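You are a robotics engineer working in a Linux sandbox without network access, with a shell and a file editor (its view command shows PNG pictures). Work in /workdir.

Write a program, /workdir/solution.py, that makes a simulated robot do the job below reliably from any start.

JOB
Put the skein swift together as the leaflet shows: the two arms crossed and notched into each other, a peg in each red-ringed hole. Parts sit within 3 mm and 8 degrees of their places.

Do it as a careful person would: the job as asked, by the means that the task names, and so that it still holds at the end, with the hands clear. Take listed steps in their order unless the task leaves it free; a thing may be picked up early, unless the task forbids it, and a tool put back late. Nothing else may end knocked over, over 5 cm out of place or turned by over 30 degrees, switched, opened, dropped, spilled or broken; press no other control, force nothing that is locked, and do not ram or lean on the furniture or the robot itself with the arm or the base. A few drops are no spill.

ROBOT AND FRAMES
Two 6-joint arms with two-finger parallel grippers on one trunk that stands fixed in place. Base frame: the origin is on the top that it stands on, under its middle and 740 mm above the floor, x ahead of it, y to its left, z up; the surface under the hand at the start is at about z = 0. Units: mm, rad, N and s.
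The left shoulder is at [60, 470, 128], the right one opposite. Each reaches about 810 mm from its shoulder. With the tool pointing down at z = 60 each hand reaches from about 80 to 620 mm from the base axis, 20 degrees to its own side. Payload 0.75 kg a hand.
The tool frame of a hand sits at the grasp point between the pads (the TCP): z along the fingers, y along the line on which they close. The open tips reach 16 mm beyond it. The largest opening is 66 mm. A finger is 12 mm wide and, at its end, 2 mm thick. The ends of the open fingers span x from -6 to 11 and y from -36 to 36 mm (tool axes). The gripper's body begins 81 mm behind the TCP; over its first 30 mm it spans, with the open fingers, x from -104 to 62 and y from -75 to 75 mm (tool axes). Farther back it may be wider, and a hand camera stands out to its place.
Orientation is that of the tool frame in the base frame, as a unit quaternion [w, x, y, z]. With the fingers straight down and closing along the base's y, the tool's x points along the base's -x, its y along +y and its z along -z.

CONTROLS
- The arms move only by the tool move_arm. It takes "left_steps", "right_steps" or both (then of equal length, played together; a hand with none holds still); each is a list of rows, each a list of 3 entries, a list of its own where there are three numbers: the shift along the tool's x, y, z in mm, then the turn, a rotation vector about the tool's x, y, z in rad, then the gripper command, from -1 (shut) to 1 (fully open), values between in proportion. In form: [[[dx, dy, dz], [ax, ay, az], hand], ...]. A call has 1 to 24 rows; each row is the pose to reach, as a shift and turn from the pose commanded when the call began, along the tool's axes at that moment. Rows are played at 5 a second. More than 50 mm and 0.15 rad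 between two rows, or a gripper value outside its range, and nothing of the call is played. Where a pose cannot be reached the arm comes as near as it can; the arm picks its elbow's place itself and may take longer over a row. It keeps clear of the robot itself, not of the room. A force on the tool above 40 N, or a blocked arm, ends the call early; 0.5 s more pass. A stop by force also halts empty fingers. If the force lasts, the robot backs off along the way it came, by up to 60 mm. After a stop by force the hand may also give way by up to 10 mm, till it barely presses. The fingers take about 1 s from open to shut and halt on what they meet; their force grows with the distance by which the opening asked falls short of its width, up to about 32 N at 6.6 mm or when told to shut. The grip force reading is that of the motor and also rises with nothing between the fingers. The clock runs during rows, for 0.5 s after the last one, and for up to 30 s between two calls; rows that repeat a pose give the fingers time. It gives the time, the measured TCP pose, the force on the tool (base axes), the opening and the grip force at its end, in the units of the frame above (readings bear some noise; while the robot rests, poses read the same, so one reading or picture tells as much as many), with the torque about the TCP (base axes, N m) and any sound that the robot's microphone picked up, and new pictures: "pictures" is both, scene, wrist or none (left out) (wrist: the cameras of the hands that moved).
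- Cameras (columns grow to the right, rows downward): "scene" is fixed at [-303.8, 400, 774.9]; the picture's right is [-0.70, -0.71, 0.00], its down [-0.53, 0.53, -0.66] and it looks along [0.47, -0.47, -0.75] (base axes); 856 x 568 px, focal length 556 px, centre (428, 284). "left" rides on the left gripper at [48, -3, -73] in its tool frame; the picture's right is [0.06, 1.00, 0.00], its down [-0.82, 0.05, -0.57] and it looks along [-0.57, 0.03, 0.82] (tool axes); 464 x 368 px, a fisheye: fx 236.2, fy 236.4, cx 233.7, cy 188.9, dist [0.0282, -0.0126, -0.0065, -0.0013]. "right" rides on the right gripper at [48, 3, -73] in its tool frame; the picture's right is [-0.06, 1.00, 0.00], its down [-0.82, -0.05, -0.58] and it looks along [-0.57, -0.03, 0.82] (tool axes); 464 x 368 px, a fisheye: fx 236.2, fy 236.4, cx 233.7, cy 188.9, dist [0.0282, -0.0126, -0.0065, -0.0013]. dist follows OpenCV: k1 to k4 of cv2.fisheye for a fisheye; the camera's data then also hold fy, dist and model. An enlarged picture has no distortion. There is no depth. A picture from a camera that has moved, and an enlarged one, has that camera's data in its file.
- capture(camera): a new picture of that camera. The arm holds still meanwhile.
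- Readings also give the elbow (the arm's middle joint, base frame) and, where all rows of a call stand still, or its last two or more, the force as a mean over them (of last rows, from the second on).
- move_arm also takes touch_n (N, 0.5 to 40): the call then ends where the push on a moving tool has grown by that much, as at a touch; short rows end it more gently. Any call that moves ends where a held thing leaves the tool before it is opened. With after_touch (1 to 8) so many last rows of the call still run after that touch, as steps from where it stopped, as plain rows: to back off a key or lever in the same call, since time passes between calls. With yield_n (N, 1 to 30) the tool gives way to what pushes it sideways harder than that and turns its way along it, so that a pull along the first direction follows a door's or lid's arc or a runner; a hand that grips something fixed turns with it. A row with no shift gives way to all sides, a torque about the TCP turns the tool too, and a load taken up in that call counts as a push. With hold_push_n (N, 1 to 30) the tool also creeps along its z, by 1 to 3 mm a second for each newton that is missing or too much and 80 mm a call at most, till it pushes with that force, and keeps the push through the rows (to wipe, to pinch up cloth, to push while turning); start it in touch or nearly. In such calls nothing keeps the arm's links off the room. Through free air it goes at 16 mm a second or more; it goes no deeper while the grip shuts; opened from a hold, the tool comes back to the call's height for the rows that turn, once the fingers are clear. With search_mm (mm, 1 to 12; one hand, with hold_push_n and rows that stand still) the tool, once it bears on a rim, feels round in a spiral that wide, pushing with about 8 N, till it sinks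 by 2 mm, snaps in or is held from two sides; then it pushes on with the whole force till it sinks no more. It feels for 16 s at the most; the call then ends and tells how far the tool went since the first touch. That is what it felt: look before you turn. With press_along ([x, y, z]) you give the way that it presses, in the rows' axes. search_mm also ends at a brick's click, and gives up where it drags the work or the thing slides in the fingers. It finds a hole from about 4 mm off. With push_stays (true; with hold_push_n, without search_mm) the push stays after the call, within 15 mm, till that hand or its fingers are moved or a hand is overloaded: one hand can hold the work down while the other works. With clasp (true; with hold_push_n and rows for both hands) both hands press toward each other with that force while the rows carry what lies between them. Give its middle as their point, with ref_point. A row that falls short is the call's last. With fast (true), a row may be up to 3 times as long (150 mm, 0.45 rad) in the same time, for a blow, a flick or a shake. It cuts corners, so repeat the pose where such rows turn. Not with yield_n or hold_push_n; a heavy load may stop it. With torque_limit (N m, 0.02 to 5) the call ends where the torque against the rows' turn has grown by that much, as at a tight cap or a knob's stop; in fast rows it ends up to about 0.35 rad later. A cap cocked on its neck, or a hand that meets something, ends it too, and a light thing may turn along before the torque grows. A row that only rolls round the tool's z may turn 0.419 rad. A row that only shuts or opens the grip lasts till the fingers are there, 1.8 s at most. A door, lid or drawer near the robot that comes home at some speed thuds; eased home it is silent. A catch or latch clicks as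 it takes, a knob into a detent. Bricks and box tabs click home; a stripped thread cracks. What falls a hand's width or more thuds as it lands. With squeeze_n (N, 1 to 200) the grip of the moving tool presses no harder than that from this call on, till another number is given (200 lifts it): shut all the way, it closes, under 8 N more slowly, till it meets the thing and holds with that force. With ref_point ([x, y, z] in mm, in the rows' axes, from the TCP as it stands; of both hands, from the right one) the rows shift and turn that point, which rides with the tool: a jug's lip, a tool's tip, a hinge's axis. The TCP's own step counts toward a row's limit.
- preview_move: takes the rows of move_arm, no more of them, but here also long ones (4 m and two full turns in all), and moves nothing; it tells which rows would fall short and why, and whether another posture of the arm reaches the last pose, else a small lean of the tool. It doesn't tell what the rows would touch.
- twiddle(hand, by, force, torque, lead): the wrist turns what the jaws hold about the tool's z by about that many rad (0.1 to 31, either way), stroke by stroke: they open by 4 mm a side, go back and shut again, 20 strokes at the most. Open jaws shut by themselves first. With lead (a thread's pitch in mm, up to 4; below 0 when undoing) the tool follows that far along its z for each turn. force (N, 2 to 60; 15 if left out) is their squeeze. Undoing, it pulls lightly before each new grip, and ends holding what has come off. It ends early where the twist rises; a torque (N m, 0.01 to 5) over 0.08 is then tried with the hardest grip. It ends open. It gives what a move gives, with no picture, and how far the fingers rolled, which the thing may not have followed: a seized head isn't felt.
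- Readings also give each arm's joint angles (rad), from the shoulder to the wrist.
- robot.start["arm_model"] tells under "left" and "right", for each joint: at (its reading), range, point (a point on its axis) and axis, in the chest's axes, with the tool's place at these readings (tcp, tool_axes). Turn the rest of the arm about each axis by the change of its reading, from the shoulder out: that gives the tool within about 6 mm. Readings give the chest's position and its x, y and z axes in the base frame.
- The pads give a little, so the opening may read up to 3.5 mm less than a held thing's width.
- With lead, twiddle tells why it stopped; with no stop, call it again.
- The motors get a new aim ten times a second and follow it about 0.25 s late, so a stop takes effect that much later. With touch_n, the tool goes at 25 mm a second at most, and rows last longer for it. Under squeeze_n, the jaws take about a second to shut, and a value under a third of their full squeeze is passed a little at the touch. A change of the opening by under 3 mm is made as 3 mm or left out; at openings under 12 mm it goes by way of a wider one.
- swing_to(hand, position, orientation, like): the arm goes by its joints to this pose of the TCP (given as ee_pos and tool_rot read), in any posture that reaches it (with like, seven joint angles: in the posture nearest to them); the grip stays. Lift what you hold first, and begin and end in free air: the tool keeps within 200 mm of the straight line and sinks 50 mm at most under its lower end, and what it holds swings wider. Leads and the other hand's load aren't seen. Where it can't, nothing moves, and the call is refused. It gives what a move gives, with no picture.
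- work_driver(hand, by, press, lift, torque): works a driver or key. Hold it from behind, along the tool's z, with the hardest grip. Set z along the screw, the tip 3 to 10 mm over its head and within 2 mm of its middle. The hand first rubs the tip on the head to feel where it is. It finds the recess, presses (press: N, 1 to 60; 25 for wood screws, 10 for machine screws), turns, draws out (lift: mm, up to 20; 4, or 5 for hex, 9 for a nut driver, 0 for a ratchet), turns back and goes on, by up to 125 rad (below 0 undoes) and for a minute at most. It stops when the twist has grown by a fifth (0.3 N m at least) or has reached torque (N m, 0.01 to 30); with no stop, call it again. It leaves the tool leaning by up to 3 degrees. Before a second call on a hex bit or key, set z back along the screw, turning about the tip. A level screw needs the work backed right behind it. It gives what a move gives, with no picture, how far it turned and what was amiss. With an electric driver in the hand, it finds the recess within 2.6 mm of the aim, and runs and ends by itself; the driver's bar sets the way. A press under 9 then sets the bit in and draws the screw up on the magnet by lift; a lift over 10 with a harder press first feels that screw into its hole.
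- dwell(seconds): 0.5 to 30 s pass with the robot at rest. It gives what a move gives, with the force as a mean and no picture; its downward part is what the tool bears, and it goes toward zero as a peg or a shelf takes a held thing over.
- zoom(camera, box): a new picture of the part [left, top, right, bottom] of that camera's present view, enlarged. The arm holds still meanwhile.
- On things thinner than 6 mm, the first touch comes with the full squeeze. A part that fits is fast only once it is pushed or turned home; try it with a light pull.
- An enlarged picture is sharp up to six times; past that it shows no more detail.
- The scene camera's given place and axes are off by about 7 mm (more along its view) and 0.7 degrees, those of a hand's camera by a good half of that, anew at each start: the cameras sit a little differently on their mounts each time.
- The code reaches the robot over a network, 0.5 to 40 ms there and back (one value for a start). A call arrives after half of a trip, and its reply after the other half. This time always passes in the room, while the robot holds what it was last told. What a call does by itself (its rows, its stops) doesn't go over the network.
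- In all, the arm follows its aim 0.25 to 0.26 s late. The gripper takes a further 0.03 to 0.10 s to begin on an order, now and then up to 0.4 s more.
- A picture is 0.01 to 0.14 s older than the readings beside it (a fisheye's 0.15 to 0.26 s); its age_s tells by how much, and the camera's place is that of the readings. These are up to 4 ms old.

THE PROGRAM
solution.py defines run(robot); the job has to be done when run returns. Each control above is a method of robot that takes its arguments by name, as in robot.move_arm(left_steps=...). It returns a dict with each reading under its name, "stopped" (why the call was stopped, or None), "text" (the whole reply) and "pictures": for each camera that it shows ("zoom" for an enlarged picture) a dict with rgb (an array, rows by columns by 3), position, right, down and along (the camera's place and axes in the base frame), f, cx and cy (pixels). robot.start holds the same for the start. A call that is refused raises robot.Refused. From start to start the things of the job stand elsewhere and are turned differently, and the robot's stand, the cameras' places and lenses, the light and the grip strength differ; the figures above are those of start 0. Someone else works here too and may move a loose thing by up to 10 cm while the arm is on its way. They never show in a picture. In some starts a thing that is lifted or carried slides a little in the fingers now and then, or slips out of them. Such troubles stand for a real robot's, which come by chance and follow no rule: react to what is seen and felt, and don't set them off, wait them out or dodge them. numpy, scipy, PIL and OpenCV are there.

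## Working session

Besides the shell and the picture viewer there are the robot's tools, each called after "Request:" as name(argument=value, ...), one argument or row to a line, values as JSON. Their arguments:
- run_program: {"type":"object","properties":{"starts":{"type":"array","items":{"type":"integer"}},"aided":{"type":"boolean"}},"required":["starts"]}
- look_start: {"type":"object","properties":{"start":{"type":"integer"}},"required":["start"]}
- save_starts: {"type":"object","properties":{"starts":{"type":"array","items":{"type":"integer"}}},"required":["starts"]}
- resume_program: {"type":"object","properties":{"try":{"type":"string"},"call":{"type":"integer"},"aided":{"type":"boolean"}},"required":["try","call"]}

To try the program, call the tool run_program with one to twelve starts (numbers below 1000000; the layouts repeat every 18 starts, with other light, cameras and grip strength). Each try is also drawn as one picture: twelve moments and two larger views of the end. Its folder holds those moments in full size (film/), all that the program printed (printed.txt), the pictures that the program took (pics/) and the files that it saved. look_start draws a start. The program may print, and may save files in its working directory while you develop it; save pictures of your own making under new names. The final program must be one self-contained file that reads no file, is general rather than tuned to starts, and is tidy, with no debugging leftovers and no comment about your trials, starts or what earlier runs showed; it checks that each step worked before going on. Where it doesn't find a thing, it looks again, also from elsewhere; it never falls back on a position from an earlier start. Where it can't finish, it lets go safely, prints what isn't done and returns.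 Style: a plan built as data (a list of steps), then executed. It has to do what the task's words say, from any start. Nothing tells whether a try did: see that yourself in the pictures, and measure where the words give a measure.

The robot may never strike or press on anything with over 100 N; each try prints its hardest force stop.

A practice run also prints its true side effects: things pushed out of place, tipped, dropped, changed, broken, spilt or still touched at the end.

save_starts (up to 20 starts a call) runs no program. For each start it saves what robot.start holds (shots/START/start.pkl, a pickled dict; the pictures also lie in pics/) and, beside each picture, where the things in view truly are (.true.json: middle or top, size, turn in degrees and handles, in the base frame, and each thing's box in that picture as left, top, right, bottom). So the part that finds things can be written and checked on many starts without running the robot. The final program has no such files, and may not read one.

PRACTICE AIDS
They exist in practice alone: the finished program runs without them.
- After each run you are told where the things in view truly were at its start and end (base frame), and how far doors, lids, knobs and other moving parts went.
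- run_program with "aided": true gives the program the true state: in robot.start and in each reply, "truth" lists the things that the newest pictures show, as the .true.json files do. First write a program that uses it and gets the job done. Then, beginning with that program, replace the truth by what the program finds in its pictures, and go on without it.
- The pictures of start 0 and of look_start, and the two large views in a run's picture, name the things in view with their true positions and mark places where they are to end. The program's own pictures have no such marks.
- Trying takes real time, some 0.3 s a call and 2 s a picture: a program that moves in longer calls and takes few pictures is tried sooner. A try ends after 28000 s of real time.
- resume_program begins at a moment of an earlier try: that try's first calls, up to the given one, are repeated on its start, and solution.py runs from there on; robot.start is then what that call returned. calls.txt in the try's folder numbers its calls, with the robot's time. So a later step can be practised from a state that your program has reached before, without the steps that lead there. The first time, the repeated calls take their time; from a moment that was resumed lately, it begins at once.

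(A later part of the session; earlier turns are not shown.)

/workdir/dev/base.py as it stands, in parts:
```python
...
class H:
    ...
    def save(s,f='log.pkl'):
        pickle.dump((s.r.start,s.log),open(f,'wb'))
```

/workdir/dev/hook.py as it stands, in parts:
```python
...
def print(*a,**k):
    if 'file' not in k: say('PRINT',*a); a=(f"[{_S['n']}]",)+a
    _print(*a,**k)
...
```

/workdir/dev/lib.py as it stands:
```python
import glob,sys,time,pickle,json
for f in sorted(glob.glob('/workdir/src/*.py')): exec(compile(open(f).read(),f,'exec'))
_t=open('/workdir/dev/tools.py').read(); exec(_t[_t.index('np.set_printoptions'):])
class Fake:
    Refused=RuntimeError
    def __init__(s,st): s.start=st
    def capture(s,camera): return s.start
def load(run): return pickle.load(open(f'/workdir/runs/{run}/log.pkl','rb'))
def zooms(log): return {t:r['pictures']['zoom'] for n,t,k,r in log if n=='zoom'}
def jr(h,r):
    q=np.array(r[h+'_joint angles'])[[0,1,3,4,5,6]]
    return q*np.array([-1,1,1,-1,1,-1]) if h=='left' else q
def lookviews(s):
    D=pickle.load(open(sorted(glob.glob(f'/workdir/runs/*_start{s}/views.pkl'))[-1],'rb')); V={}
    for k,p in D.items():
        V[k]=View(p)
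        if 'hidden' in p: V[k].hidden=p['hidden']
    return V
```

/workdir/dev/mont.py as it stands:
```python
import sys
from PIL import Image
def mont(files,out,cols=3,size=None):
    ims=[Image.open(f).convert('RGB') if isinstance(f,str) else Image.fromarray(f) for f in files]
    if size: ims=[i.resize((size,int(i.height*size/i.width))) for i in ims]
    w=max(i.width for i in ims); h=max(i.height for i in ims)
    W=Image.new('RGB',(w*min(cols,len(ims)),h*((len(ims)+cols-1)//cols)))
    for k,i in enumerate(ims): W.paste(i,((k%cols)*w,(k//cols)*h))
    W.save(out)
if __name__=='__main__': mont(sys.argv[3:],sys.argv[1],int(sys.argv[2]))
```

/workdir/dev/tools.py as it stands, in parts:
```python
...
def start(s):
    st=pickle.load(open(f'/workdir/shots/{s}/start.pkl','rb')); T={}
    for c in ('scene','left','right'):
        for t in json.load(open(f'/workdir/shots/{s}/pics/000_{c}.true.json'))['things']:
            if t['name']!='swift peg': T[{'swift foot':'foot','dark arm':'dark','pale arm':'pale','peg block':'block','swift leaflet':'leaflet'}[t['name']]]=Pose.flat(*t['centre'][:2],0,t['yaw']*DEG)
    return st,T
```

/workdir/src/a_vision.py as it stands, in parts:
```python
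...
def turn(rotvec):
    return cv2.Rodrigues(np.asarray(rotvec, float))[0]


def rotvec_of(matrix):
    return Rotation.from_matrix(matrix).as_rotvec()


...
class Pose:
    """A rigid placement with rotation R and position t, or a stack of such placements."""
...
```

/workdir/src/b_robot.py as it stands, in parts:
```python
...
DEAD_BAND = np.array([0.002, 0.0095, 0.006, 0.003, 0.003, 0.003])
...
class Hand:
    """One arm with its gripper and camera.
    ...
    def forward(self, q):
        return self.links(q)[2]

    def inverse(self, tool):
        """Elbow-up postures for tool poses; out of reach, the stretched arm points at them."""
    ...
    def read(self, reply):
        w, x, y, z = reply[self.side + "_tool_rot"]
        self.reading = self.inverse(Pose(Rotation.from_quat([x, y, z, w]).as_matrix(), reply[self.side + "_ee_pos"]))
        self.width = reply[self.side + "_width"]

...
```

```bash
cd /workdir && cat > dev/k1.py <<'E'
exec(open('/workdir/dev/lib.py').read())
L,V=pickle.load(open(f'runs/{sys.argv[1]}/log.pkl','rb')); s=int(sys.argv[1].split('start')[1])
st,T=start(s%18); side=sys.argv[2]; h=Hand(Fake(st),side)
def jac(q):
    P=h.forward(q); J=np.zeros((6,6))
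    for j in range(6):
        d=np.zeros(6); d[j]=1e-5; Q=h.forward(q+d); J[:3,j]=(Q.t-P.t)/1e-5/1000; J[3:,j]=rotvec_of(Q.R@P.R.T)/1e-5
    return J
cmd=h.forward(h.reading); rows=[]
for i,(n,k,r) in enumerate(L):
    if n=='move_arm' and side+'_steps' in k:
        row=k[side+'_steps'][-1]; cmd=cmd@Pose(turn(row[1]),row[0]); before=h.reading; h.read(r)
        q=h.reading; tau=jac(q).T@np.r_[r[side+'_ft_force'],r[side+'_ft_torque']]
        rows.append(np.r_[i+1,(h.inverse(cmd)-q)*1e3,tau,(q-before)*1e3])
R=np.array(rows); np.save('v/k1.npy',R)
np.set_printoptions(precision=2)
for r in R[int(sys.argv[3]):int(sys.argv[4])]: print(int(r[0]),'lag',r[1:7].round(1),'tau',r[7:13].round(2),'moved',r[13:].round(0))
print(r and 0 if 0 else '', L[0][2].keys())
E
python3 dev/k1.py 011_start0 left 0 60
```

```text
1 lag [-1.5 -6.8 -6.8  0.4  2.9 -1.5] tau [-0.03 -1.16 -3.95 -0.1  -3.74  0.02] moved [   1. -283.    7.   -0.   -3.    2.]
2 lag [-26.5  -6.7  -7.8  23.6  12.8 -11.9] tau [-0.24  0.06 -2.66 -0.14 -2.05 -0.07] moved [1128. -478.  626.  -22.  171. 1108.]
6 lag [  0.5  20.4 -19.7   0.6  10.5   0.9] tau [0.14 0.35 2.03 0.01 1.1  0.08] moved [-1178.     7.    -8.    32.    12.   -23.]
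9 lag [-31.   -6.9 -10.7  19.4   4.3 -23.2] tau [-0.17  0.52 -0.63 -0.06 -1.01 -0.03] moved [1176.   -8.  -14.  -98.   29.    4.]
18 lag [-2.7 13.1 -1.2 -0.6 -3.5 -1.3] tau [-0.2  -1.57 -0.79 -0.    0.27  0.03] moved [-1239.   477.    27.    -5.  -784.   100.]
19 lag [-1.7 12.1 -5.3 -4.5 -2.3  3. ] tau [ 0.45 -0.65  0.45  0.21  0.82 -0.01] moved [-74.  29.   6.   2. -48.   2.]
21 lag [ 2.8  6.6  6.5 -5.1 -7.3  1.4] tau [ 0.04 -0.84 -0.31 -0.08  0.25 -0.01] moved [  104.    34.    66.  -241.  -229. -2548.]
22 lag [ 3.1  7.3  5.5 -2.3 -0.9 -7.6] tau [ 0.01 -1.94 -2.13 -0.2  -0.65  0.06] moved [  1.  -0.   2.  -7. -10. -34.]
24 lag [ 2.3 -8.4  5.   4.3  8.2  1.7] tau [ 0.4  -0.22 -3.24 -0.34 -2.2  -0.05] moved [  65. -317.  578.   83.  196. 1447.]
26 lag [-1.3 12.6  0.4 -1.3  5.3 -4.8] tau [-0.07 -1.18 -1.33 -0.14 -0.17  0.  ] moved [ -12.   61.  103.  -18. -163.   15.]
28 lag [ 0.5 11.3  7.6 -2.4  0.6 -2.1] tau [ 0.31 -1.24 -1.3   0.   -0.05  0.04] moved [-19.  48.  25. -13. -74.  -3.]
30 lag [ 3.9 -8.8  8.4 -3.5  0.5  4.9] tau [ 0.28  0.13 -3.04 -0.17 -1.95  0.  ] moved [ 4. -0.  4.  1. -1. -2.]
32 lag [ 4.8 -5.5  7.3 -4.7  1.   4.7] tau [ 0.19 -0.64 -3.18 -0.29 -1.39  0.05] moved [-1. -3.  1.  1. -1.  0.]
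33 lag [  1.  -11.  -11.2   1.6   7.8  -6.1] tau [ 0.06  2.17  1.63  0.27 -0.4  -0.02] moved [  4. -80. -43.  19. 128. -29.]
35 lag [ -2.7  12.  -14.3  -7.2   8.3   0.8] tau [-0.14  0.77  2.52  0.52  1.1  -0.07] moved [-146.   92. -470.  -15.  590. 1307.]
36 lag [ -0.9   9.2 -12.6  -2.3  -5.3   8. ] tau [-0.44  2.43  4.85  0.13  2.95 -0.05] moved [ -10.   99. -291.   89. -383. 1273.]
37 lag [ 3.3  6.5  5.1  0.7 -1.5  2.7] tau [-0.22 -1.22 -0.86 -0.01 -0.03 -0.  ] moved [   9.  142.   60.  247. -134. 1066.]
40 lag [ -0.9   9.7 -14.3  -1.7   3.6  -4.9] tau [ 0.43  1.64  4.46 -0.16  2.77 -0.05] moved [ -92.   90. -130.   22.   61.  -95.]
42 lag [ 5.2  6.4  2.6 -5.4 -7.7 -0.9] tau [-0.21  0.01  0.88 -0.23  0.9  -0.02] moved [ -0.  11.   1.   3. -13.  -6.]
44 lag [ 4.5  7.  -6.8 -5.1  5.   3.6] tau [-0.35 -1.07 -1.88 -0.15 -0.99 -0.01] moved [  3.  -1.   9.  -0. -18.  -4.]
46 lag [ 0.4  6.8 -7.9 -2.6  7.1  0.2] tau [ 0.47 -0.02  0.47  0.07  0.24 -0.  ] moved [ 1.  0.  1. -2.  7.  3.]
48 lag [-0.3  6.4 -7.  -6.3 -2.6  1.4] tau [-0.05  0.93  2.32 -0.08  1.68  0.02] moved [-0.  0. -1.  4. -2. -1.]
50 lag [ 0.1  5.6 -6.7 -7.6  0.5  4.4] tau [0.04 0.02 0.96 0.01 0.96 0.02] moved [-3.  1. -0.  1. -3. -3.]
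52 lag [-0.4 14.8 -7.5 -5.9  6.   4.7] tau [ 0.07 -0.95  1.07  0.1   1.2  -0.04] moved [ 0.  6.  1. -2. -5. -0.]
54 lag [  3.6  -9.   13.5  -7.1 -10.6  11.7] tau [-0.28 -3.2  -4.55  0.22 -2.12  0.  ] moved [  2.  -5.   9.  -4. -11.  -2.]
56 lag [  3.7 -24.2  -6.4  -9.9   2.1  13.1] tau [ 0.    4.08  2.45 -0.03  0.06  0.01] moved [  0.   0. -32.  -3.  40.   1.]
58 lag [  3.1 -23.9   7.1  -3.2  -4.8   6.6] tau [-0.43  0.45 -3.96 -0.07 -3.31 -0.01] moved [  1.  -6.  15.   2. -12.  16.]
60 lag [ 3.6 10.2 -2.1 -6.3  3.2  9.1] tau [-0.47 -0.61  0.23 -0.34  0.42 -0.06] moved [-1.  7.  9.  3. -8. -2.]
62 lag [-0.  -3.4  3.8 -2.9 -2.7 -0. ] tau [-0.36 -0.56 -2.13 -0.2  -1.26 -0.03] moved [ -1.  -1.  20.  -1. -27.  -8.]
64 lag [ 0.3  3.4  6.7 -4.8 -4.2 -0.9] tau [ 0.16 -0.54 -0.97  0.01 -0.34  0.03] moved [ -0.   1.  19.   3. -28.  -3.]
66 lag [-0.2  9.5 -2.9 -3.1  1.7 -3.7] tau [ 0.04 -1.32 -1.68 -0.05 -0.59 -0.02] moved [  0.   1.  17.  -1. -20.   1.]
68 lag [-0.2  4.4 -3.2 -3.9 -7.2  0.1] tau [ 0.15  1.3   3.57 -0.19  2.35 -0.05] moved [ 0.  7.  0.  1. -7. -7.]
70 lag [-0.2  9.5 -1.6 -5.6  2.2  3.4] tau [ 0.53 -0.67 -0.06  0.07  0.38 -0.03] moved [ -0.   0.  15.   2. -18.  -4.]
72 lag [-0.6  9.2 -9.  -3.1  2.3  0.7] tau [-0.23  1.49  3.82 -0.3   2.27 -0.02] moved [ 0.  6.  1. -1. -4.  0.]
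74 lag [ 0.4  9.4 -6.3 -4.8  1.4  4.9] tau [-0.04 -0.22  1.14 -0.19  1.1  -0.05] moved [-1.  1.  1.  1. -4. -4.]
76 lag [-0.1  5.2 -7.7 -3.8  3.8  6.5] tau [ 0.02  0.95  2.45 -0.1   1.4   0.01] moved [ 1.  0. -1. -1.  3.  6.]
78 lag [ -1.4 -21.3 -14.2  -9.4   5.9   9. ] tau [-0.38  3.76  1.98 -0.16 -0.2   0.01] moved [  2. -41. -66.  -9. 104.  17.]
80 lag [ -2.4   9.9 -16.8  -3.5   5.9   0.5] tau [ 0.79  2.4   4.93  0.04  2.82 -0.01] moved [-0.  6. -9.  4.  6.  1.]
82 lag [  0.    7.6 -11.5  -8.6  -1.8   3.8] tau [-0.25  0.68  1.98 -0.25  1.51 -0.02] moved [-2.  2. -5.  5. -9. -3.]
84 lag [ -0.2   7.6 -11.3  -7.8   5.6   3.2] tau [ 0.26  0.68  2.04 -0.07  1.39  0.02] moved [ 0.  0. -0. -1.  3.  1.]
86 lag [  0.2   7.9 -12.6  -7.9   8.7   3.7] tau [ 0.31  0.53  1.67 -0.06  1.11  0.  ] moved [-0. -0.  1.  0. -1. -0.]
88 lag [ 0.   5.5 -8.  -6.6  3.5  5.4] tau [ 0.22  1.59  3.04 -0.16  1.66 -0.03] moved [ 0.  2. -5. -1.  8. -2.]
90 lag [ -0.4  14.5 -13.7  -5.4   9.9   5.2] tau [-0.06 -0.95  0.08  0.03  0.67  0.03] moved [ 0. 25.  5. -1. -6.  0.]
92 lag [  1.1  -2.    2.7  -5.2 -11.4  10.6] tau [-0.23 -3.55 -3.95 -0.01 -1.46 -0.11] moved [ -1.  -8.  31.   4. -40. -17.]
94 lag [  2.7   9.6   6.6 -11.3 -13.   18.7] tau [-0.28 -3.66 -1.8   0.14  0.3  -0.04] moved [ 2. 12. -0. -5. -5.  2.]
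96 lag [ 2.9 14.  -0.8 -6.1 -4.  19.7] tau [-0.01 -3.54 -1.9   0.01  0.18 -0.11] moved [ -0.   3.  18.   2. -23.  -3.]
98 lag [ 1.1  7.4 -0.1 -9.6 -3.2 10.5] tau [-0.11 -0.02  1.55  0.02  1.44  0.02] moved [  5.  18.  -1. -13.  -5.  20.]
100 lag [ -3.4  12.6   4.5  -0.5 -11.8   6. ] tau [ 0.22 -4.13 -2.54  0.14 -0.11 -0.15] moved [-0.  1.  4. -1. -7. -5.]
102 lag [-3.   8.7  2.9 -6.9 -7.7 15.6] tau [ 0.06 -1.65  0.04 -0.13  0.91 -0.16] moved [-0.  5. -1.  2. -0.  1.]
104 lag [-2.1 10.3 -0.3 -6.5  1.4  5.9] tau [ 0.25 -1.61 -1.    0.08  0.02 -0.03] moved [-1. -2.  3. -0. -9. 10.]
105 lag [ -3.4 -22.4  -4.   -8.4   0.3   6.5] tau [-0.    2.8   1.01  0.01 -0.6   0.04] moved [ -7. -40. -39.  -4.  83.   2.]
106 lag [ -0.7 -19.  -13.8 -11.9   8.5   9.3] tau [ 0.1   2.8   1.34  0.13 -0.36  0.03] moved [ -9. -35. -44.   1.  81.  -0.]
108 lag [ 5.1 -7.4  0.4 -2.6  7.7  0.1] tau [ 0.08  0.06 -2.9  -0.   -1.88  0.09] moved [  339.  -480.   732.  -219.   -75. -2298.]
109 lag [ -2.2  -1.1   2.8   3.1   3.4 -13.7] tau [ 0.1  -0.23 -3.06 -0.26 -1.62  0.08] moved [  174.  -234.   354.  -106.   -27. -1108.]
111 lag [ 1.9 12.   5.2  5.   3.6 -3.8] tau [ 0.13 -0.88 -1.45  0.03 -0.07  0.08] moved [ -43.   71.  130.  -16. -193.  -63.]
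113 lag [-1.3 11.1  5.3  6.5  1.5 -8.4] tau [ 0.28 -1.14 -1.58  0.08 -0.04  0.06] moved [ -12.   58.   43.  -21. -103.   32.]
115 lag [ 0.1  9.6  4.7  5.5  2.3 -6.8] tau [ 0.59 -2.08 -3.14  0.   -0.23  0.03] moved [-1.  2.  1.  1. -1. -2.]
116 lag [ -1.2  -2.5 -14.4   6.   12.   -4.6] tau [-0.03  1.4   1.3   0.09 -0.53 -0.04] moved [   0. -115.  -52.   32.  161.  -56.]
118 lag [ -2.   17.3 -18.8   4.1  12.    0.3] tau [ 0.39  0.87  3.01 -0.3   1.06 -0.03] moved [-222.  167. -466.  473.  422. -341.]
119 lag [  3.   17.1 -24.   -2.1  16.1  -2.8] tau [-0.03  1.26  3.99  0.37  2.01  0.01] moved [  93.  295. -500. -313.  120. -494.]
 dict_keys(['stopped', 'text', 'time', 'left_ee_pos', 'left_tool_rot', 'left_ft_force', 'left_ft_torque', 'left_width', 'left_grip_force', 'left_joint angles', 'left_elbow', 'right_ee_pos', 'right_tool_rot', 'right_ft_force', 'right_ft_torque', 'right_width', 'right_grip_force', 'right_joint angles', 'right_elbow', "left joints allow a turn about the tool's z of", 'chest position', 'chest axes'])
```

```bash
cd /workdir && cat > dev/k2.py <<'E'
exec(open('/workdir/dev/lib.py').read())
np.set_printoptions(precision=1)
def chain(run,side):
    L=pickle.load(open(f'runs/{run}/log.pkl','rb')); L=L[0] if isinstance(L,tuple) else L; s=int(run.split('start')[1])
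    st,T=start(s%18); h=Hand(Fake(st),side); c0=h.forward(h.reading); rel=Pose(); out=[]
    for i,(n,k,r) in enumerate(L):
        if n=='move_arm' and side+'_steps' in k:
            row=k[side+'_steps'][-1]; rel=rel@Pose(turn(row[1]),row[0]); before=h.reading; h.read(r)
            out.append((i+1,rel.R,rel.t,h.reading,h.reading-before,h.width))
            if r['stopped']: break
    n,R,t,q,mv,w=map(np.array,zip(*out)); return h,c0,n,Pose(R,t),q,mv,w
for run,side in [a.split(':') for a in sys.argv[1:]]:
    h,c0,n,rel,q,mv,w=chain(run,side); sel=np.abs(mv)>0.012
    def lag(x): return (h.inverse(c0@Pose(turn(x[:3]),x[3:6])@rel)-q)*1e3
    def res(x): return ((lag(x)-np.sign(mv)*x[6:12])*sel).ravel()
    x=least_squares(res,np.r_[np.zeros(6),DEAD_BAND*1e3],x_scale=[.01]*3+[1]*9,loss='soft_l1',f_scale=2).x
    C=c0@Pose(turn(x[:3]),x[3:6]); print(run,side,'E rot',x[:3]*1e3,'t',x[3:6],'band',x[6:],'cmd0',C.t,rotvec_of(C.R@np.diag([-1.,1,-1]))*1e3,'read0',c0.t,rotvec_of(c0.R@np.diag([-1.,1,-1]))*1e3)
    r=res(x).reshape(-1,6); print(' rms',np.sqrt((r**2).sum(0)/sel.sum(0)))
    if len(sys.argv)==2:
        for a,b,c,d,e in zip(n,lag(x),mv,q,w): print(a,b.round(0),'mv',(c*1e3).round(0),'q1 %.2f'%d[1],'L' if 10<e<35 else '')
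E
python3 dev/k2.py 011_start0:left; python3 dev/k2.py 011_start0:right 010_start5:left 010_start5:right
```

```text
011_start0 left E rot [ 1.9 -1.7 -1.5] t [-0.2 -0.1  0.2] band [ 1.5 12.5  6.9  1.5  4.3  2.5] cmd0 [287.7  18.9 222.9] [16.1  6.3 -4.5] read0 [287.5  19.  223.1] [18.  8. -6.]
 rms [8.7 6.9 5.4 6.7 5.4 5.6]
1 [ -2. -12.   4.   2.  -5.  -3.] mv [   1. -283.    7.   -0.   -3.    2.] q1 0.33 
2 [-24. -12.   1.  22.   8. -12.] mv [1128. -478.  626.  -22.  171. 1108.] q1 -0.15 
6 [ -1.  17. -14.   1.   5.  -2.] mv [-1178.     7.    -8.    32.    12.   -23.] q1 -0.14 
9 [-29. -12.  -2.  18.  -1. -23.] mv [1176.   -8.  -14.  -98.   29.    4.] q1 -0.15 
18 [-3. 13.  0.  1. -7. -3.] mv [-1239.   477.    27.    -5.  -784.   100.] q1 0.32 
19 [-2. 12. -4. -3. -6.  2.] mv [-74.  29.   6.   2. -48.   2.] q1 0.35 
21 [  3.   7.   7.  -4. -11.   1.] mv [  104.    34.    66.  -241.  -229. -2548.] q1 0.39 
22 [ 3.  8.  6. -1. -5. -8.] mv [  1.  -0.   2.  -7. -10. -34.] q1 0.39 
24 [ 2. -7.  6.  4.  4.  1.] mv [  65. -317.  578.   83.  196. 1447.] q1 0.07 
26 [-2. 14.  1. -1.  1. -6.] mv [ -12.   61.  103.  -18. -163.   15.] q1 0.13 
28 [ 0. 13.  7. -3. -4. -3.] mv [-19.  48.  25. -13. -74.  -3.] q1 0.18 
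30 [ 4. -7.  8. -4. -4.  4.] mv [ 4. -0.  4.  1. -1. -2.] q1 0.18 
32 [ 5. -4.  7. -5. -3.  4.] mv [-1. -3.  1.  1. -1.  0.] q1 0.17 L
33 [  1. -10. -11.   2.   3.  -7.] mv [  4. -80. -43.  19. 128. -29.] q1 0.09 L
35 [ -3.  12. -13.  -7.   4.   0.] mv [-146.   92. -470.  -15.  590. 1307.] q1 0.19 L
36 [ -1.   9. -11.  -1.  -9.   7.] mv [ -10.   99. -291.   89. -383. 1273.] q1 0.28 L
37 [ 3.  7.  5.  2. -4.  1.] mv [   9.  142.   60.  247. -134. 1066.] q1 0.43 L
40 [ -1.  11. -14.   0.   1.  -7.] mv [ -92.   90. -130.   22.   61.  -95.] q1 0.52 L
42 [  5.   7.   2.  -4. -10.  -3.] mv [ -0.  11.   1.   3. -13.  -6.] q1 0.53 L
44 [ 5.  8. -7. -3.  2.  2.] mv [  3.  -1.   9.  -0. -18.  -4.] q1 0.53 L
46 [ 1.  8. -8. -1.  4. -2.] mv [ 1.  0.  1. -2.  7.  3.] q1 0.53 L
48 [-0.  7. -7. -5. -5. -0.] mv [-0.  0. -1.  4. -2. -1.] q1 0.53 L
50 [ 0.  7. -7. -6. -2.  3.] mv [-3.  1. -0.  1. -3. -3.] q1 0.53 L
52 [-0. 16. -8. -4.  3.  3.] mv [ 0.  6.  1. -2. -5. -0.] q1 0.53 L
54 [  4.  -8.  13.  -5. -13.  10.] mv [  2.  -5.   9.  -4. -11.  -2.] q1 0.53 L
56 [  4. -24.  -6.  -8.  -1.  11.] mv [  0.   0. -32.  -3.  40.   1.] q1 0.53 L
58 [  3. -23.   7.  -1.  -8.   5.] mv [  1.  -6.  15.   2. -12.  16.] q1 0.52 L
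60 [ 4. 11. -3. -5.  1.  7.] mv [-1.  7.  9.  3. -8. -2.] q1 0.53 L
62 [ 0. -2.  3. -1. -5. -2.] mv [ -1.  -1.  20.  -1. -27.  -8.] q1 0.53 L
64 [ 1.  4.  6. -3. -7. -3.] mv [ -0.   1.  19.   3. -28.  -3.] q1 0.53 L
66 [ 0. 11. -4. -1. -1. -6.] mv [  0.   1.  17.  -1. -20.   1.] q1 0.53 L
68 [  0.   6.  -4.  -2. -10.  -2.] mv [ 0.  7.  0.  1. -7. -7.] q1 0.54 L
70 [ 0. 11. -2. -4. -0.  2.] mv [ -0.   0.  15.   2. -18.  -4.] q1 0.54 L
72 [ -0.  10. -10.  -1.  -0.  -1.] mv [ 0.  6.  1. -1. -4.  0.] q1 0.55 L
74 [ 1. 11. -7. -3. -1.  3.] mv [-1.  1.  1.  1. -4. -4.] q1 0.55 L
76 [ 0.  6. -9. -2.  1.  5.] mv [ 1.  0. -1. -1.  3.  6.] q1 0.55 L
78 [ -1. -21. -14.  -8.   3.   7.] mv [  2. -41. -66.  -9. 104.  17.] q1 0.51 L
80 [ -2.  11. -17.  -2.   3.  -1.] mv [-0.  6. -9.  4.  6.  1.] q1 0.51 L
82 [  0.   8. -12.  -7.  -4.   2.] mv [-2.  2. -5.  5. -9. -3.] q1 0.51 L
84 [ -0.   8. -11.  -6.   3.   1.] mv [ 0.  0. -0. -1.  3.  1.] q1 0.51 L
86 [  0.   9. -13.  -6.   6.   2.] mv [-0. -0.  1.  0. -1. -0.] q1 0.51 L
88 [ 0.  6. -8. -5.  1.  4.] mv [ 0.  2. -5. -1.  8. -2.] q1 0.52 L
90 [ -0.  15. -14.  -4.   7.   3.] mv [ 0. 25.  5. -1. -6.  0.] q1 0.54 L
92 [  1.  -1.   2.  -3. -14.   9.] mv [ -1.  -8.  31.   4. -40. -17.] q1 0.53 L
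94 [  3.  11.   6. -10. -15.  17.] mv [ 2. 12. -0. -5. -5.  2.] q1 0.54 L
96 [ 3. 15. -2. -4. -6. 18.] mv [ -0.   3.  18.   2. -23.  -3.] q1 0.55 L
98 [ 1.  9. -1. -8. -6.  9.] mv [  5.  18.  -1. -13.  -5.  20.] q1 0.57 L
100 [ -3.  14.   3.   1. -14.   4.] mv [-0.  1.  4. -1. -7. -5.] q1 0.57 L
102 [ -3.  10.   2.  -5. -10.  14.] mv [-0.  5. -1.  2. -0.  1.] q1 0.57 L
104 [-2. 12. -1. -5. -1.  4.] mv [-1. -2.  3. -0. -9. 10.] q1 0.57 
105 [ -3. -22.  -4.  -7.  -2.   5.] mv [ -7. -40. -39.  -4.  83.   2.] q1 0.53 
106 [ -1. -18. -13. -10.   6.   8.] mv [ -9. -35. -44.   1.  81.  -0.] q1 0.50 
108 [ 5. -7.  2. -2.  3. -1.] mv [  339.  -480.   732.  -219.   -75. -2298.] q1 0.02 
109 [ -3.  -0.   5.   2.  -2. -15.] mv [  174.  -234.   354.  -106.   -27. -1108.] q1 -0.22 
111 [ 1. 14.  6.  4. -3. -4.] mv [ -43.   71.  130.  -16. -193.  -63.] q1 -0.15 
113 [-2. 14.  6.  5. -5. -9.] mv [ -12.   58.   43.  -21. -103.   32.] q1 -0.09 
115 [-1. 12.  5.  4. -4. -7.] mv [-1.  2.  1.  1. -1. -2.] q1 -0.09 L
116 [ -2.  -1. -13.   5.   6.  -5.] mv [   0. -115.  -52.   32.  161.  -56.] q1 -0.20 L
118 [ -3.  18. -17.   5.   8.  -3.] mv [-222.  167. -466.  473.  422. -341.] q1 -0.04 L
119 [  3.  17. -22.  -2.  12.  -4.] mv [  93.  295. -500. -313.  120. -494.] q1 0.26 L
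120 [-3.  7. -8. -5. -9. -2.] mv [-134.  278. -242. -164. -211. -133.] q1 0.54 L
123 [ 2.  5. -6. -6. -1.  2.] mv [  35.  184. -295.  -12.  127.   11.] q1 0.72 L
125 [ -6. -25.   8.   4.  -9.   1.] mv [ -2. -24.  84.  10. -85.  10.] q1 0.70 L
127 [ -4. -24.   6.   2.  -9.   3.] mv [-3. -1.  1.  2. -1. -1.] q1 0.69 L
129 [  0. -25.   8.   0. -10.   2.] mv [-0.  1. -2.  2. -1.  2.] q1 0.70 L
131 [  2. -21.   1.  -2.  -2.  -2.] mv [-0. -4.  8.  2. -9. -0.] q1 0.69 L
133 [ 2.  7. -4. -3.  2. -3.] mv [-0.  1.  5.  2. -4.  1.] q1 0.69 L
135 [ -1. -23.  12.   1. -12.   3.] mv [ -4. -24.  70.   9. -75.  14.] q1 0.67 L
137 [ -1.   4.   9.  -6. -11.   3.] mv [ -0.  -1.  18.   1. -22.   7.] q1 0.67 L
139 [-0.  6.  6. -8. -8.  2.] mv [ -1.   3.  11.   1. -16.   6.] q1 0.67 L
141 [-2.  3.  0. -4.  2.  4.] mv [  1.   2.  13.  -5. -15.  -6.] q1 0.67 L
143 [-1.  3. -0. -4.  2.  3.] mv [-0. -0.  0. -0. -0.  2.] q1 0.67 
144 [  4. -18.  -9.   3.   0.  -0.] mv [ 11. -45. -43.   5.  91.  -8.] q1 0.63 
145 [  4. -20.  -8.  -1.  -1.  -2.] mv [ 11. -30. -67.   7. 102.  -7.] q1 0.60 
147 [  5. -19.  -5.  -3.  -2.   0.] mv [-1. -1. -3.  2.  2. -2.] q1 0.60 
148 [-1.  8. -8. -4. -4.  6.] mv [-232.   70.  -21.  198. -684. 1915.] q1 0.67 
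149 [ 1. 10.  0. -6.  3.  1.] mv [ -3.   7.   7. -11.   1.  10.] q1 0.67 
151 [  3.  11. -15.  -2.   3.  -0.] mv [  31.  121. -124.   20.    1.  -34.] q1 0.79 
153 [-2.  5. -5. -5. -7.  2.] mv [   0.  124. -161.   -3.   42.    6.] q1 0.92 
155 [ -4. -26.   4.  -1.  -4.  -7.] mv [ -1.   1.  23.  -2. -25.  -1.] q1 0.92 
156 [ -2. -28.  -3.  -2.  -5.  -0.] mv [ -3.  -9.  -8.  11.  16. -10.] q1 0.91 
158 [ -1. -26.  -2.  -5.  -7.   2.] mv [-0. -3. -2.  4.  2. -2.] q1 0.91 L
159 [  0. -23. -12. -11.   4.   4.] mv [  -2.   -5. -103.    1.  105.    6.] q1 0.90 L
161 [  2. -29.   8.  -6. -11.  -0.] mv [ 41. -86.  -3. -49. 198. -38.] q1 0.82 L
162 [ -0. -25.   8.   3. -12.  -5.] mv [  83. -113.  172. -160. -169.  -65.] q1 0.70 L
163 [  2. -26.  15.   1. -13.  -1.] mv [  51. -183.  341.   97. -134.  286.] q1 0.52 L
011_start0 right E rot [-4.1 -8.8  1.7] t [-0.4 -0.6 -1.7] band [ 0.9  1.9  6.  -0.3  4.1  2.4] cmd0 [ 308.6 -345.   252.2] [-3.9  3.2  2.3] read0 [ 308.2 -344.4  250.5] [-8. 12.  4.]
 rms [0.1 8.2 4.3 4.6 4.5 2.3]Traceback (most recent call last):
  File "/workdir/dev/k2.py", line 13, in <module>
    h,c0,n,rel,q,mv,w=chain(run,side); sel=np.abs(mv)>0.012
                      ~~~~~^^^^^^^^^^
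  File "/workdir/dev/k2.py", line 6, in chain
    for i,(n,k,r) in enumerate(L):
          ^^^^^^^
ValueError: too many values to unpack (expected 3)
```

```bash
cd /workdir/runs/011_start0 && python3 ../../dev/mont.py ../../v/a.png 4 o_025.jpg o_031.jpg o_039.jpg o_043.jpg o_103.jpg o_110.jpg o_117.jpg o_122.jpg o_126.jpg o_142.jpg o_150.jpg o_154.jpg o_160.jpg o_164.jpg o_165.jpg o_166.jpg; python3 -c "
from PIL import Image; print(Image.open('../../v/a.png').size)"
```

```text
(1856, 1856)
```

View /workdir/v/a.png

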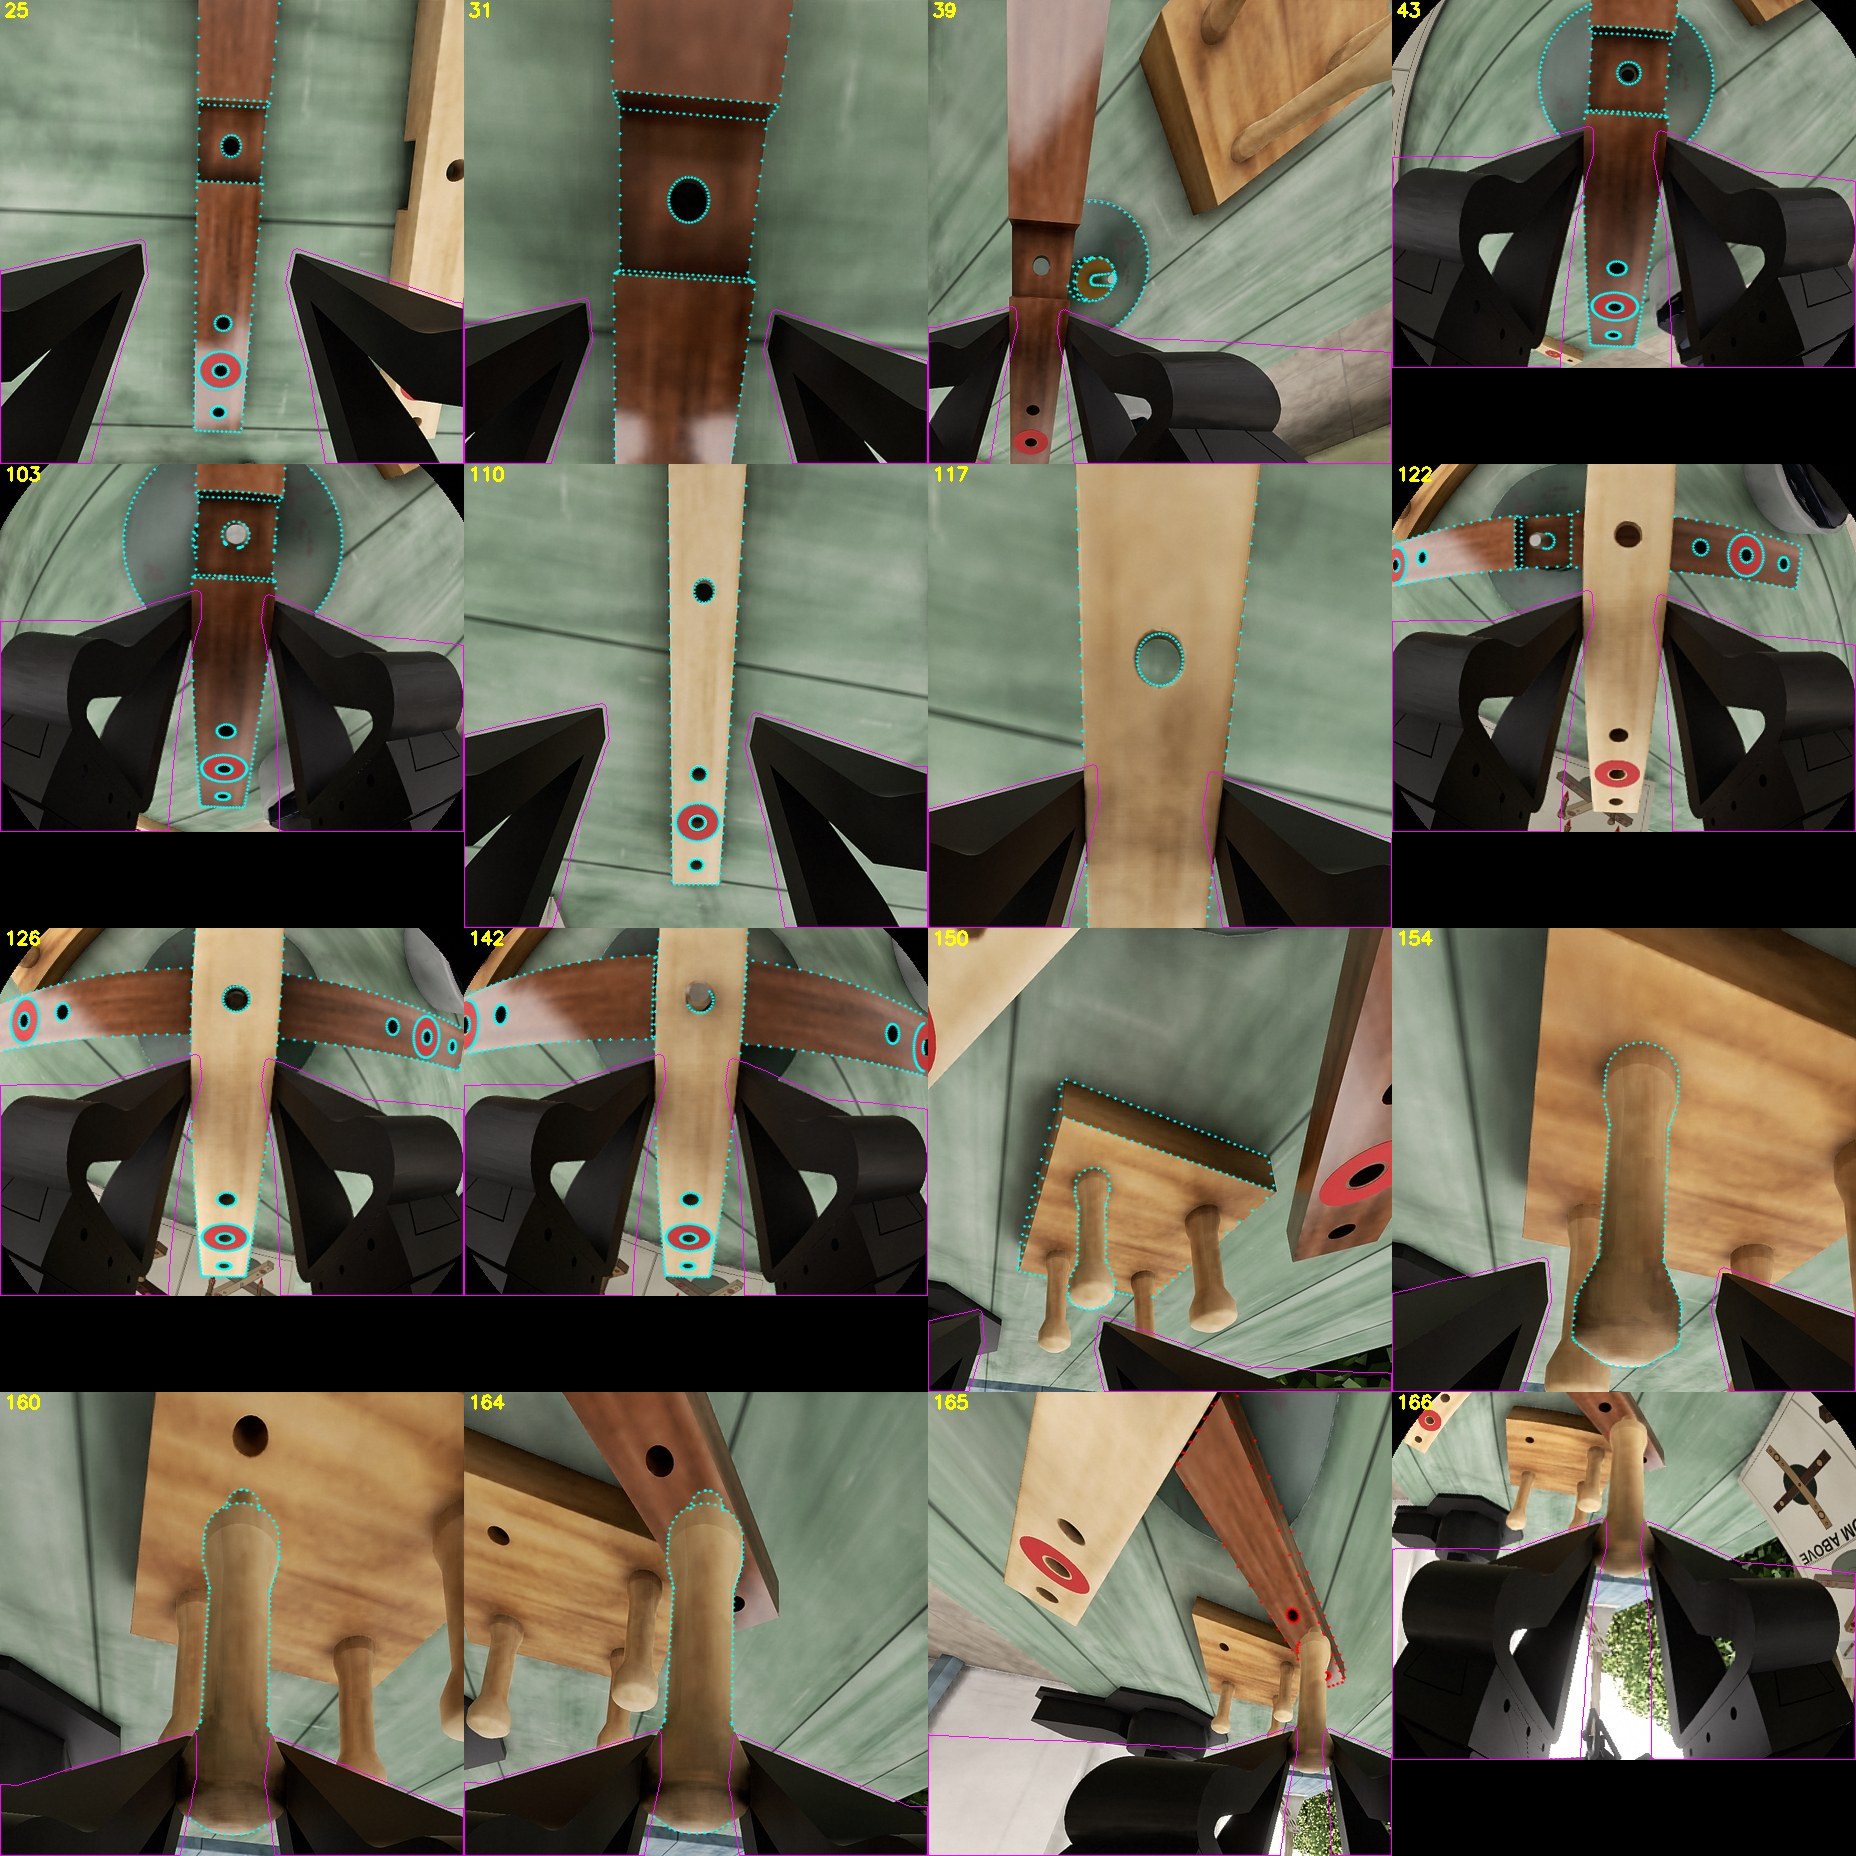

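```bash
cd /workdir && python3 - <<'E'
exec(open('/workdir/dev/lib.py').read())
L,V=pickle.load(open('runs/011_start0/log.pkl','rb'))
for i in (2,9,6): print(L[i-1][2]['text'][:900],len(L[i-1][1]['left_steps']))
st,T=start(0); h=Hand(Fake(st),'left')
for i in (2,6,9):
    h.read(L[i-1][2]); print(h.reading*1e3, jr('left',L[i-1][2])*1e3)
E
head -20 runs/011_start0/calls.txt | cut -c1-200
```

```text
time: 7.5
left_ee_pos: [337.1, 473.2, 353.3]
left_tool_rot: [-0.03, -0.002, 0.999, -0.01]
left_ft_force: [9.2, -1.0, 6.2]
left_ft_torque: [0.07, -0.29, 0.07]
left_width: 66.0
left_grip_force: 0.1
left_joint angles: [-0.024, -0.15, 0.0, 1.312, 0.019, 2.04, -0.014]
left_elbow: [74.0, 470.1, 434.1]
right_ee_pos: [308.4, -344.2, 250.5]
right_tool_rot: [-0.005, -0.002, 1.0, -0.003]
right_ft_force: [3.6, 2.3, 3.2]
right_ft_torque: [0.02, 0.25, 0.03]
right_width: 66.0
right_grip_force: 0.1
right_joint angles: [0.469, -0.258, 0.0, 1.772, 0.0, 1.639, 0.464]
right_elbow: [42.9, -478.9, 432.9]
left joints allow a turn about the tool's z of: [2.967, -2.967]
chest position: [0.1, -0.1, 127.9]
chest axes: [[1.0, 0.0, 0.0], [0.0, 1.0, 0.0], [0.0, 0.0, 1.0]] 22
time: 24.6
left_ee_pos: [330.4, 461.0, 360.5]
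left_tool_rot: [-0.039, 0.005, 0.998, -0.039]
left_ft_force: [3.8, -0.9, 0.4]
left_ft_torque: [0.09, -0.25, 0.04]
left_width: 66.0
left_grip_force: 0.1
left_joint angles: [-0.023, -0.152, 0.0, 1.292, 0.086, 2.08, 0.007]
left_elbow: [73.1, 470.0, 433.9]
right_ee_pos: [340.5, -468.9, 350.7]
right_tool_rot: [-0.037, -0.001, 0.999, 0.002]
right_ft_force: [-7.0, -0.6, -7.1]
right_ft_torque: [0.05, -0.13, 0.05]
right_width: 66.0
right_grip_force: 0.1
right_joint angles: [0.0, -0.134, 0.0, 1.307, 0.005, 2.044, 0.0]
right_elbow: [79.0, -470.0, 433.1]
left joints allow a turn about the tool's z of: [2.967, -2.967]
chest position: [0.1, -0.1, 127.9]
chest axes: [[1.0, 0.0, 0.0], [0.0, 1.0, 0.0], [0.0, 0.0, 1.0]] 14
time: 19.6
left_ee_pos: [174.2, 217.7, 353.7]
left_tool_rot: [-0.027, 0.538, 0.842, 0.024]
left_ft_force: [-1.7, 5.6, -5.9]
left_ft_torque: [-0.01, 0.1, -0.07]
left_width: 66.0
left_grip_force: 0.0
left_joint angles: [1.152, -0.143, 0.0, 1.306, -0.01, 2.051, 0.01]
left_elbow: [67.0, 454.9, 432.9]
right_ee_pos: [340.4, -468.9, 350.7]
right_tool_rot: [-0.037, -0.001, 0.999, 0.002]
right_ft_force: [-6.7, -0.2, -6.9]
right_ft_torque: [0.03, -0.2, -0.01]
right_width: 66.0
right_grip_force: 0.0
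right_joint angles: [0.0, -0.134, 0.0, 1.307, 0.005, 2.044, 0.0]
right_elbow: [79.0, -470.0, 433.1]
left joints allow a turn about the tool's z of: [2.967, -2.967]
chest position: [0.1, -0.1, 127.9]
chest axes: [[1.0, 0.0, 0.0], [0.0, 1.0, 0.0], [0.0, 0.0, 1.0]] 14
[  25.23 -151.79 1314.06  -20.85 2039.73   12.36] [  24. -150. 1312.  -19. 2040.   14.]
[-1152.75  -144.95  1305.84    11.57  2052.22   -10.62] [-1152.  -143.  1306.    10.  2051.   -10.]
[  22.94 -152.46 1291.45  -86.89 2081.36   -6.53] [  23. -152. 1292.  -86. 2080.   -7.]
1 2.5 s move_arm
2 7.5 s move_arm
3 9.6 s move_arm
4 12.0 s move_arm
5 12.1 s zoom
6 19.6 s move_arm
7 19.6 s capture
8 20.0 s capture
9 24.6 s move_arm
10 27.9 s move_arm
11 28.0 s capture
12 28.4 s capture
13 32.1 s move_arm
14 32.1 s zoom
15 35.9 s move_arm
16 36.0 s zoom
17 41.4 s move_arm
18 46.8 s move_arm
19 47.9 s move_arm
20 47.9 s zoom
```

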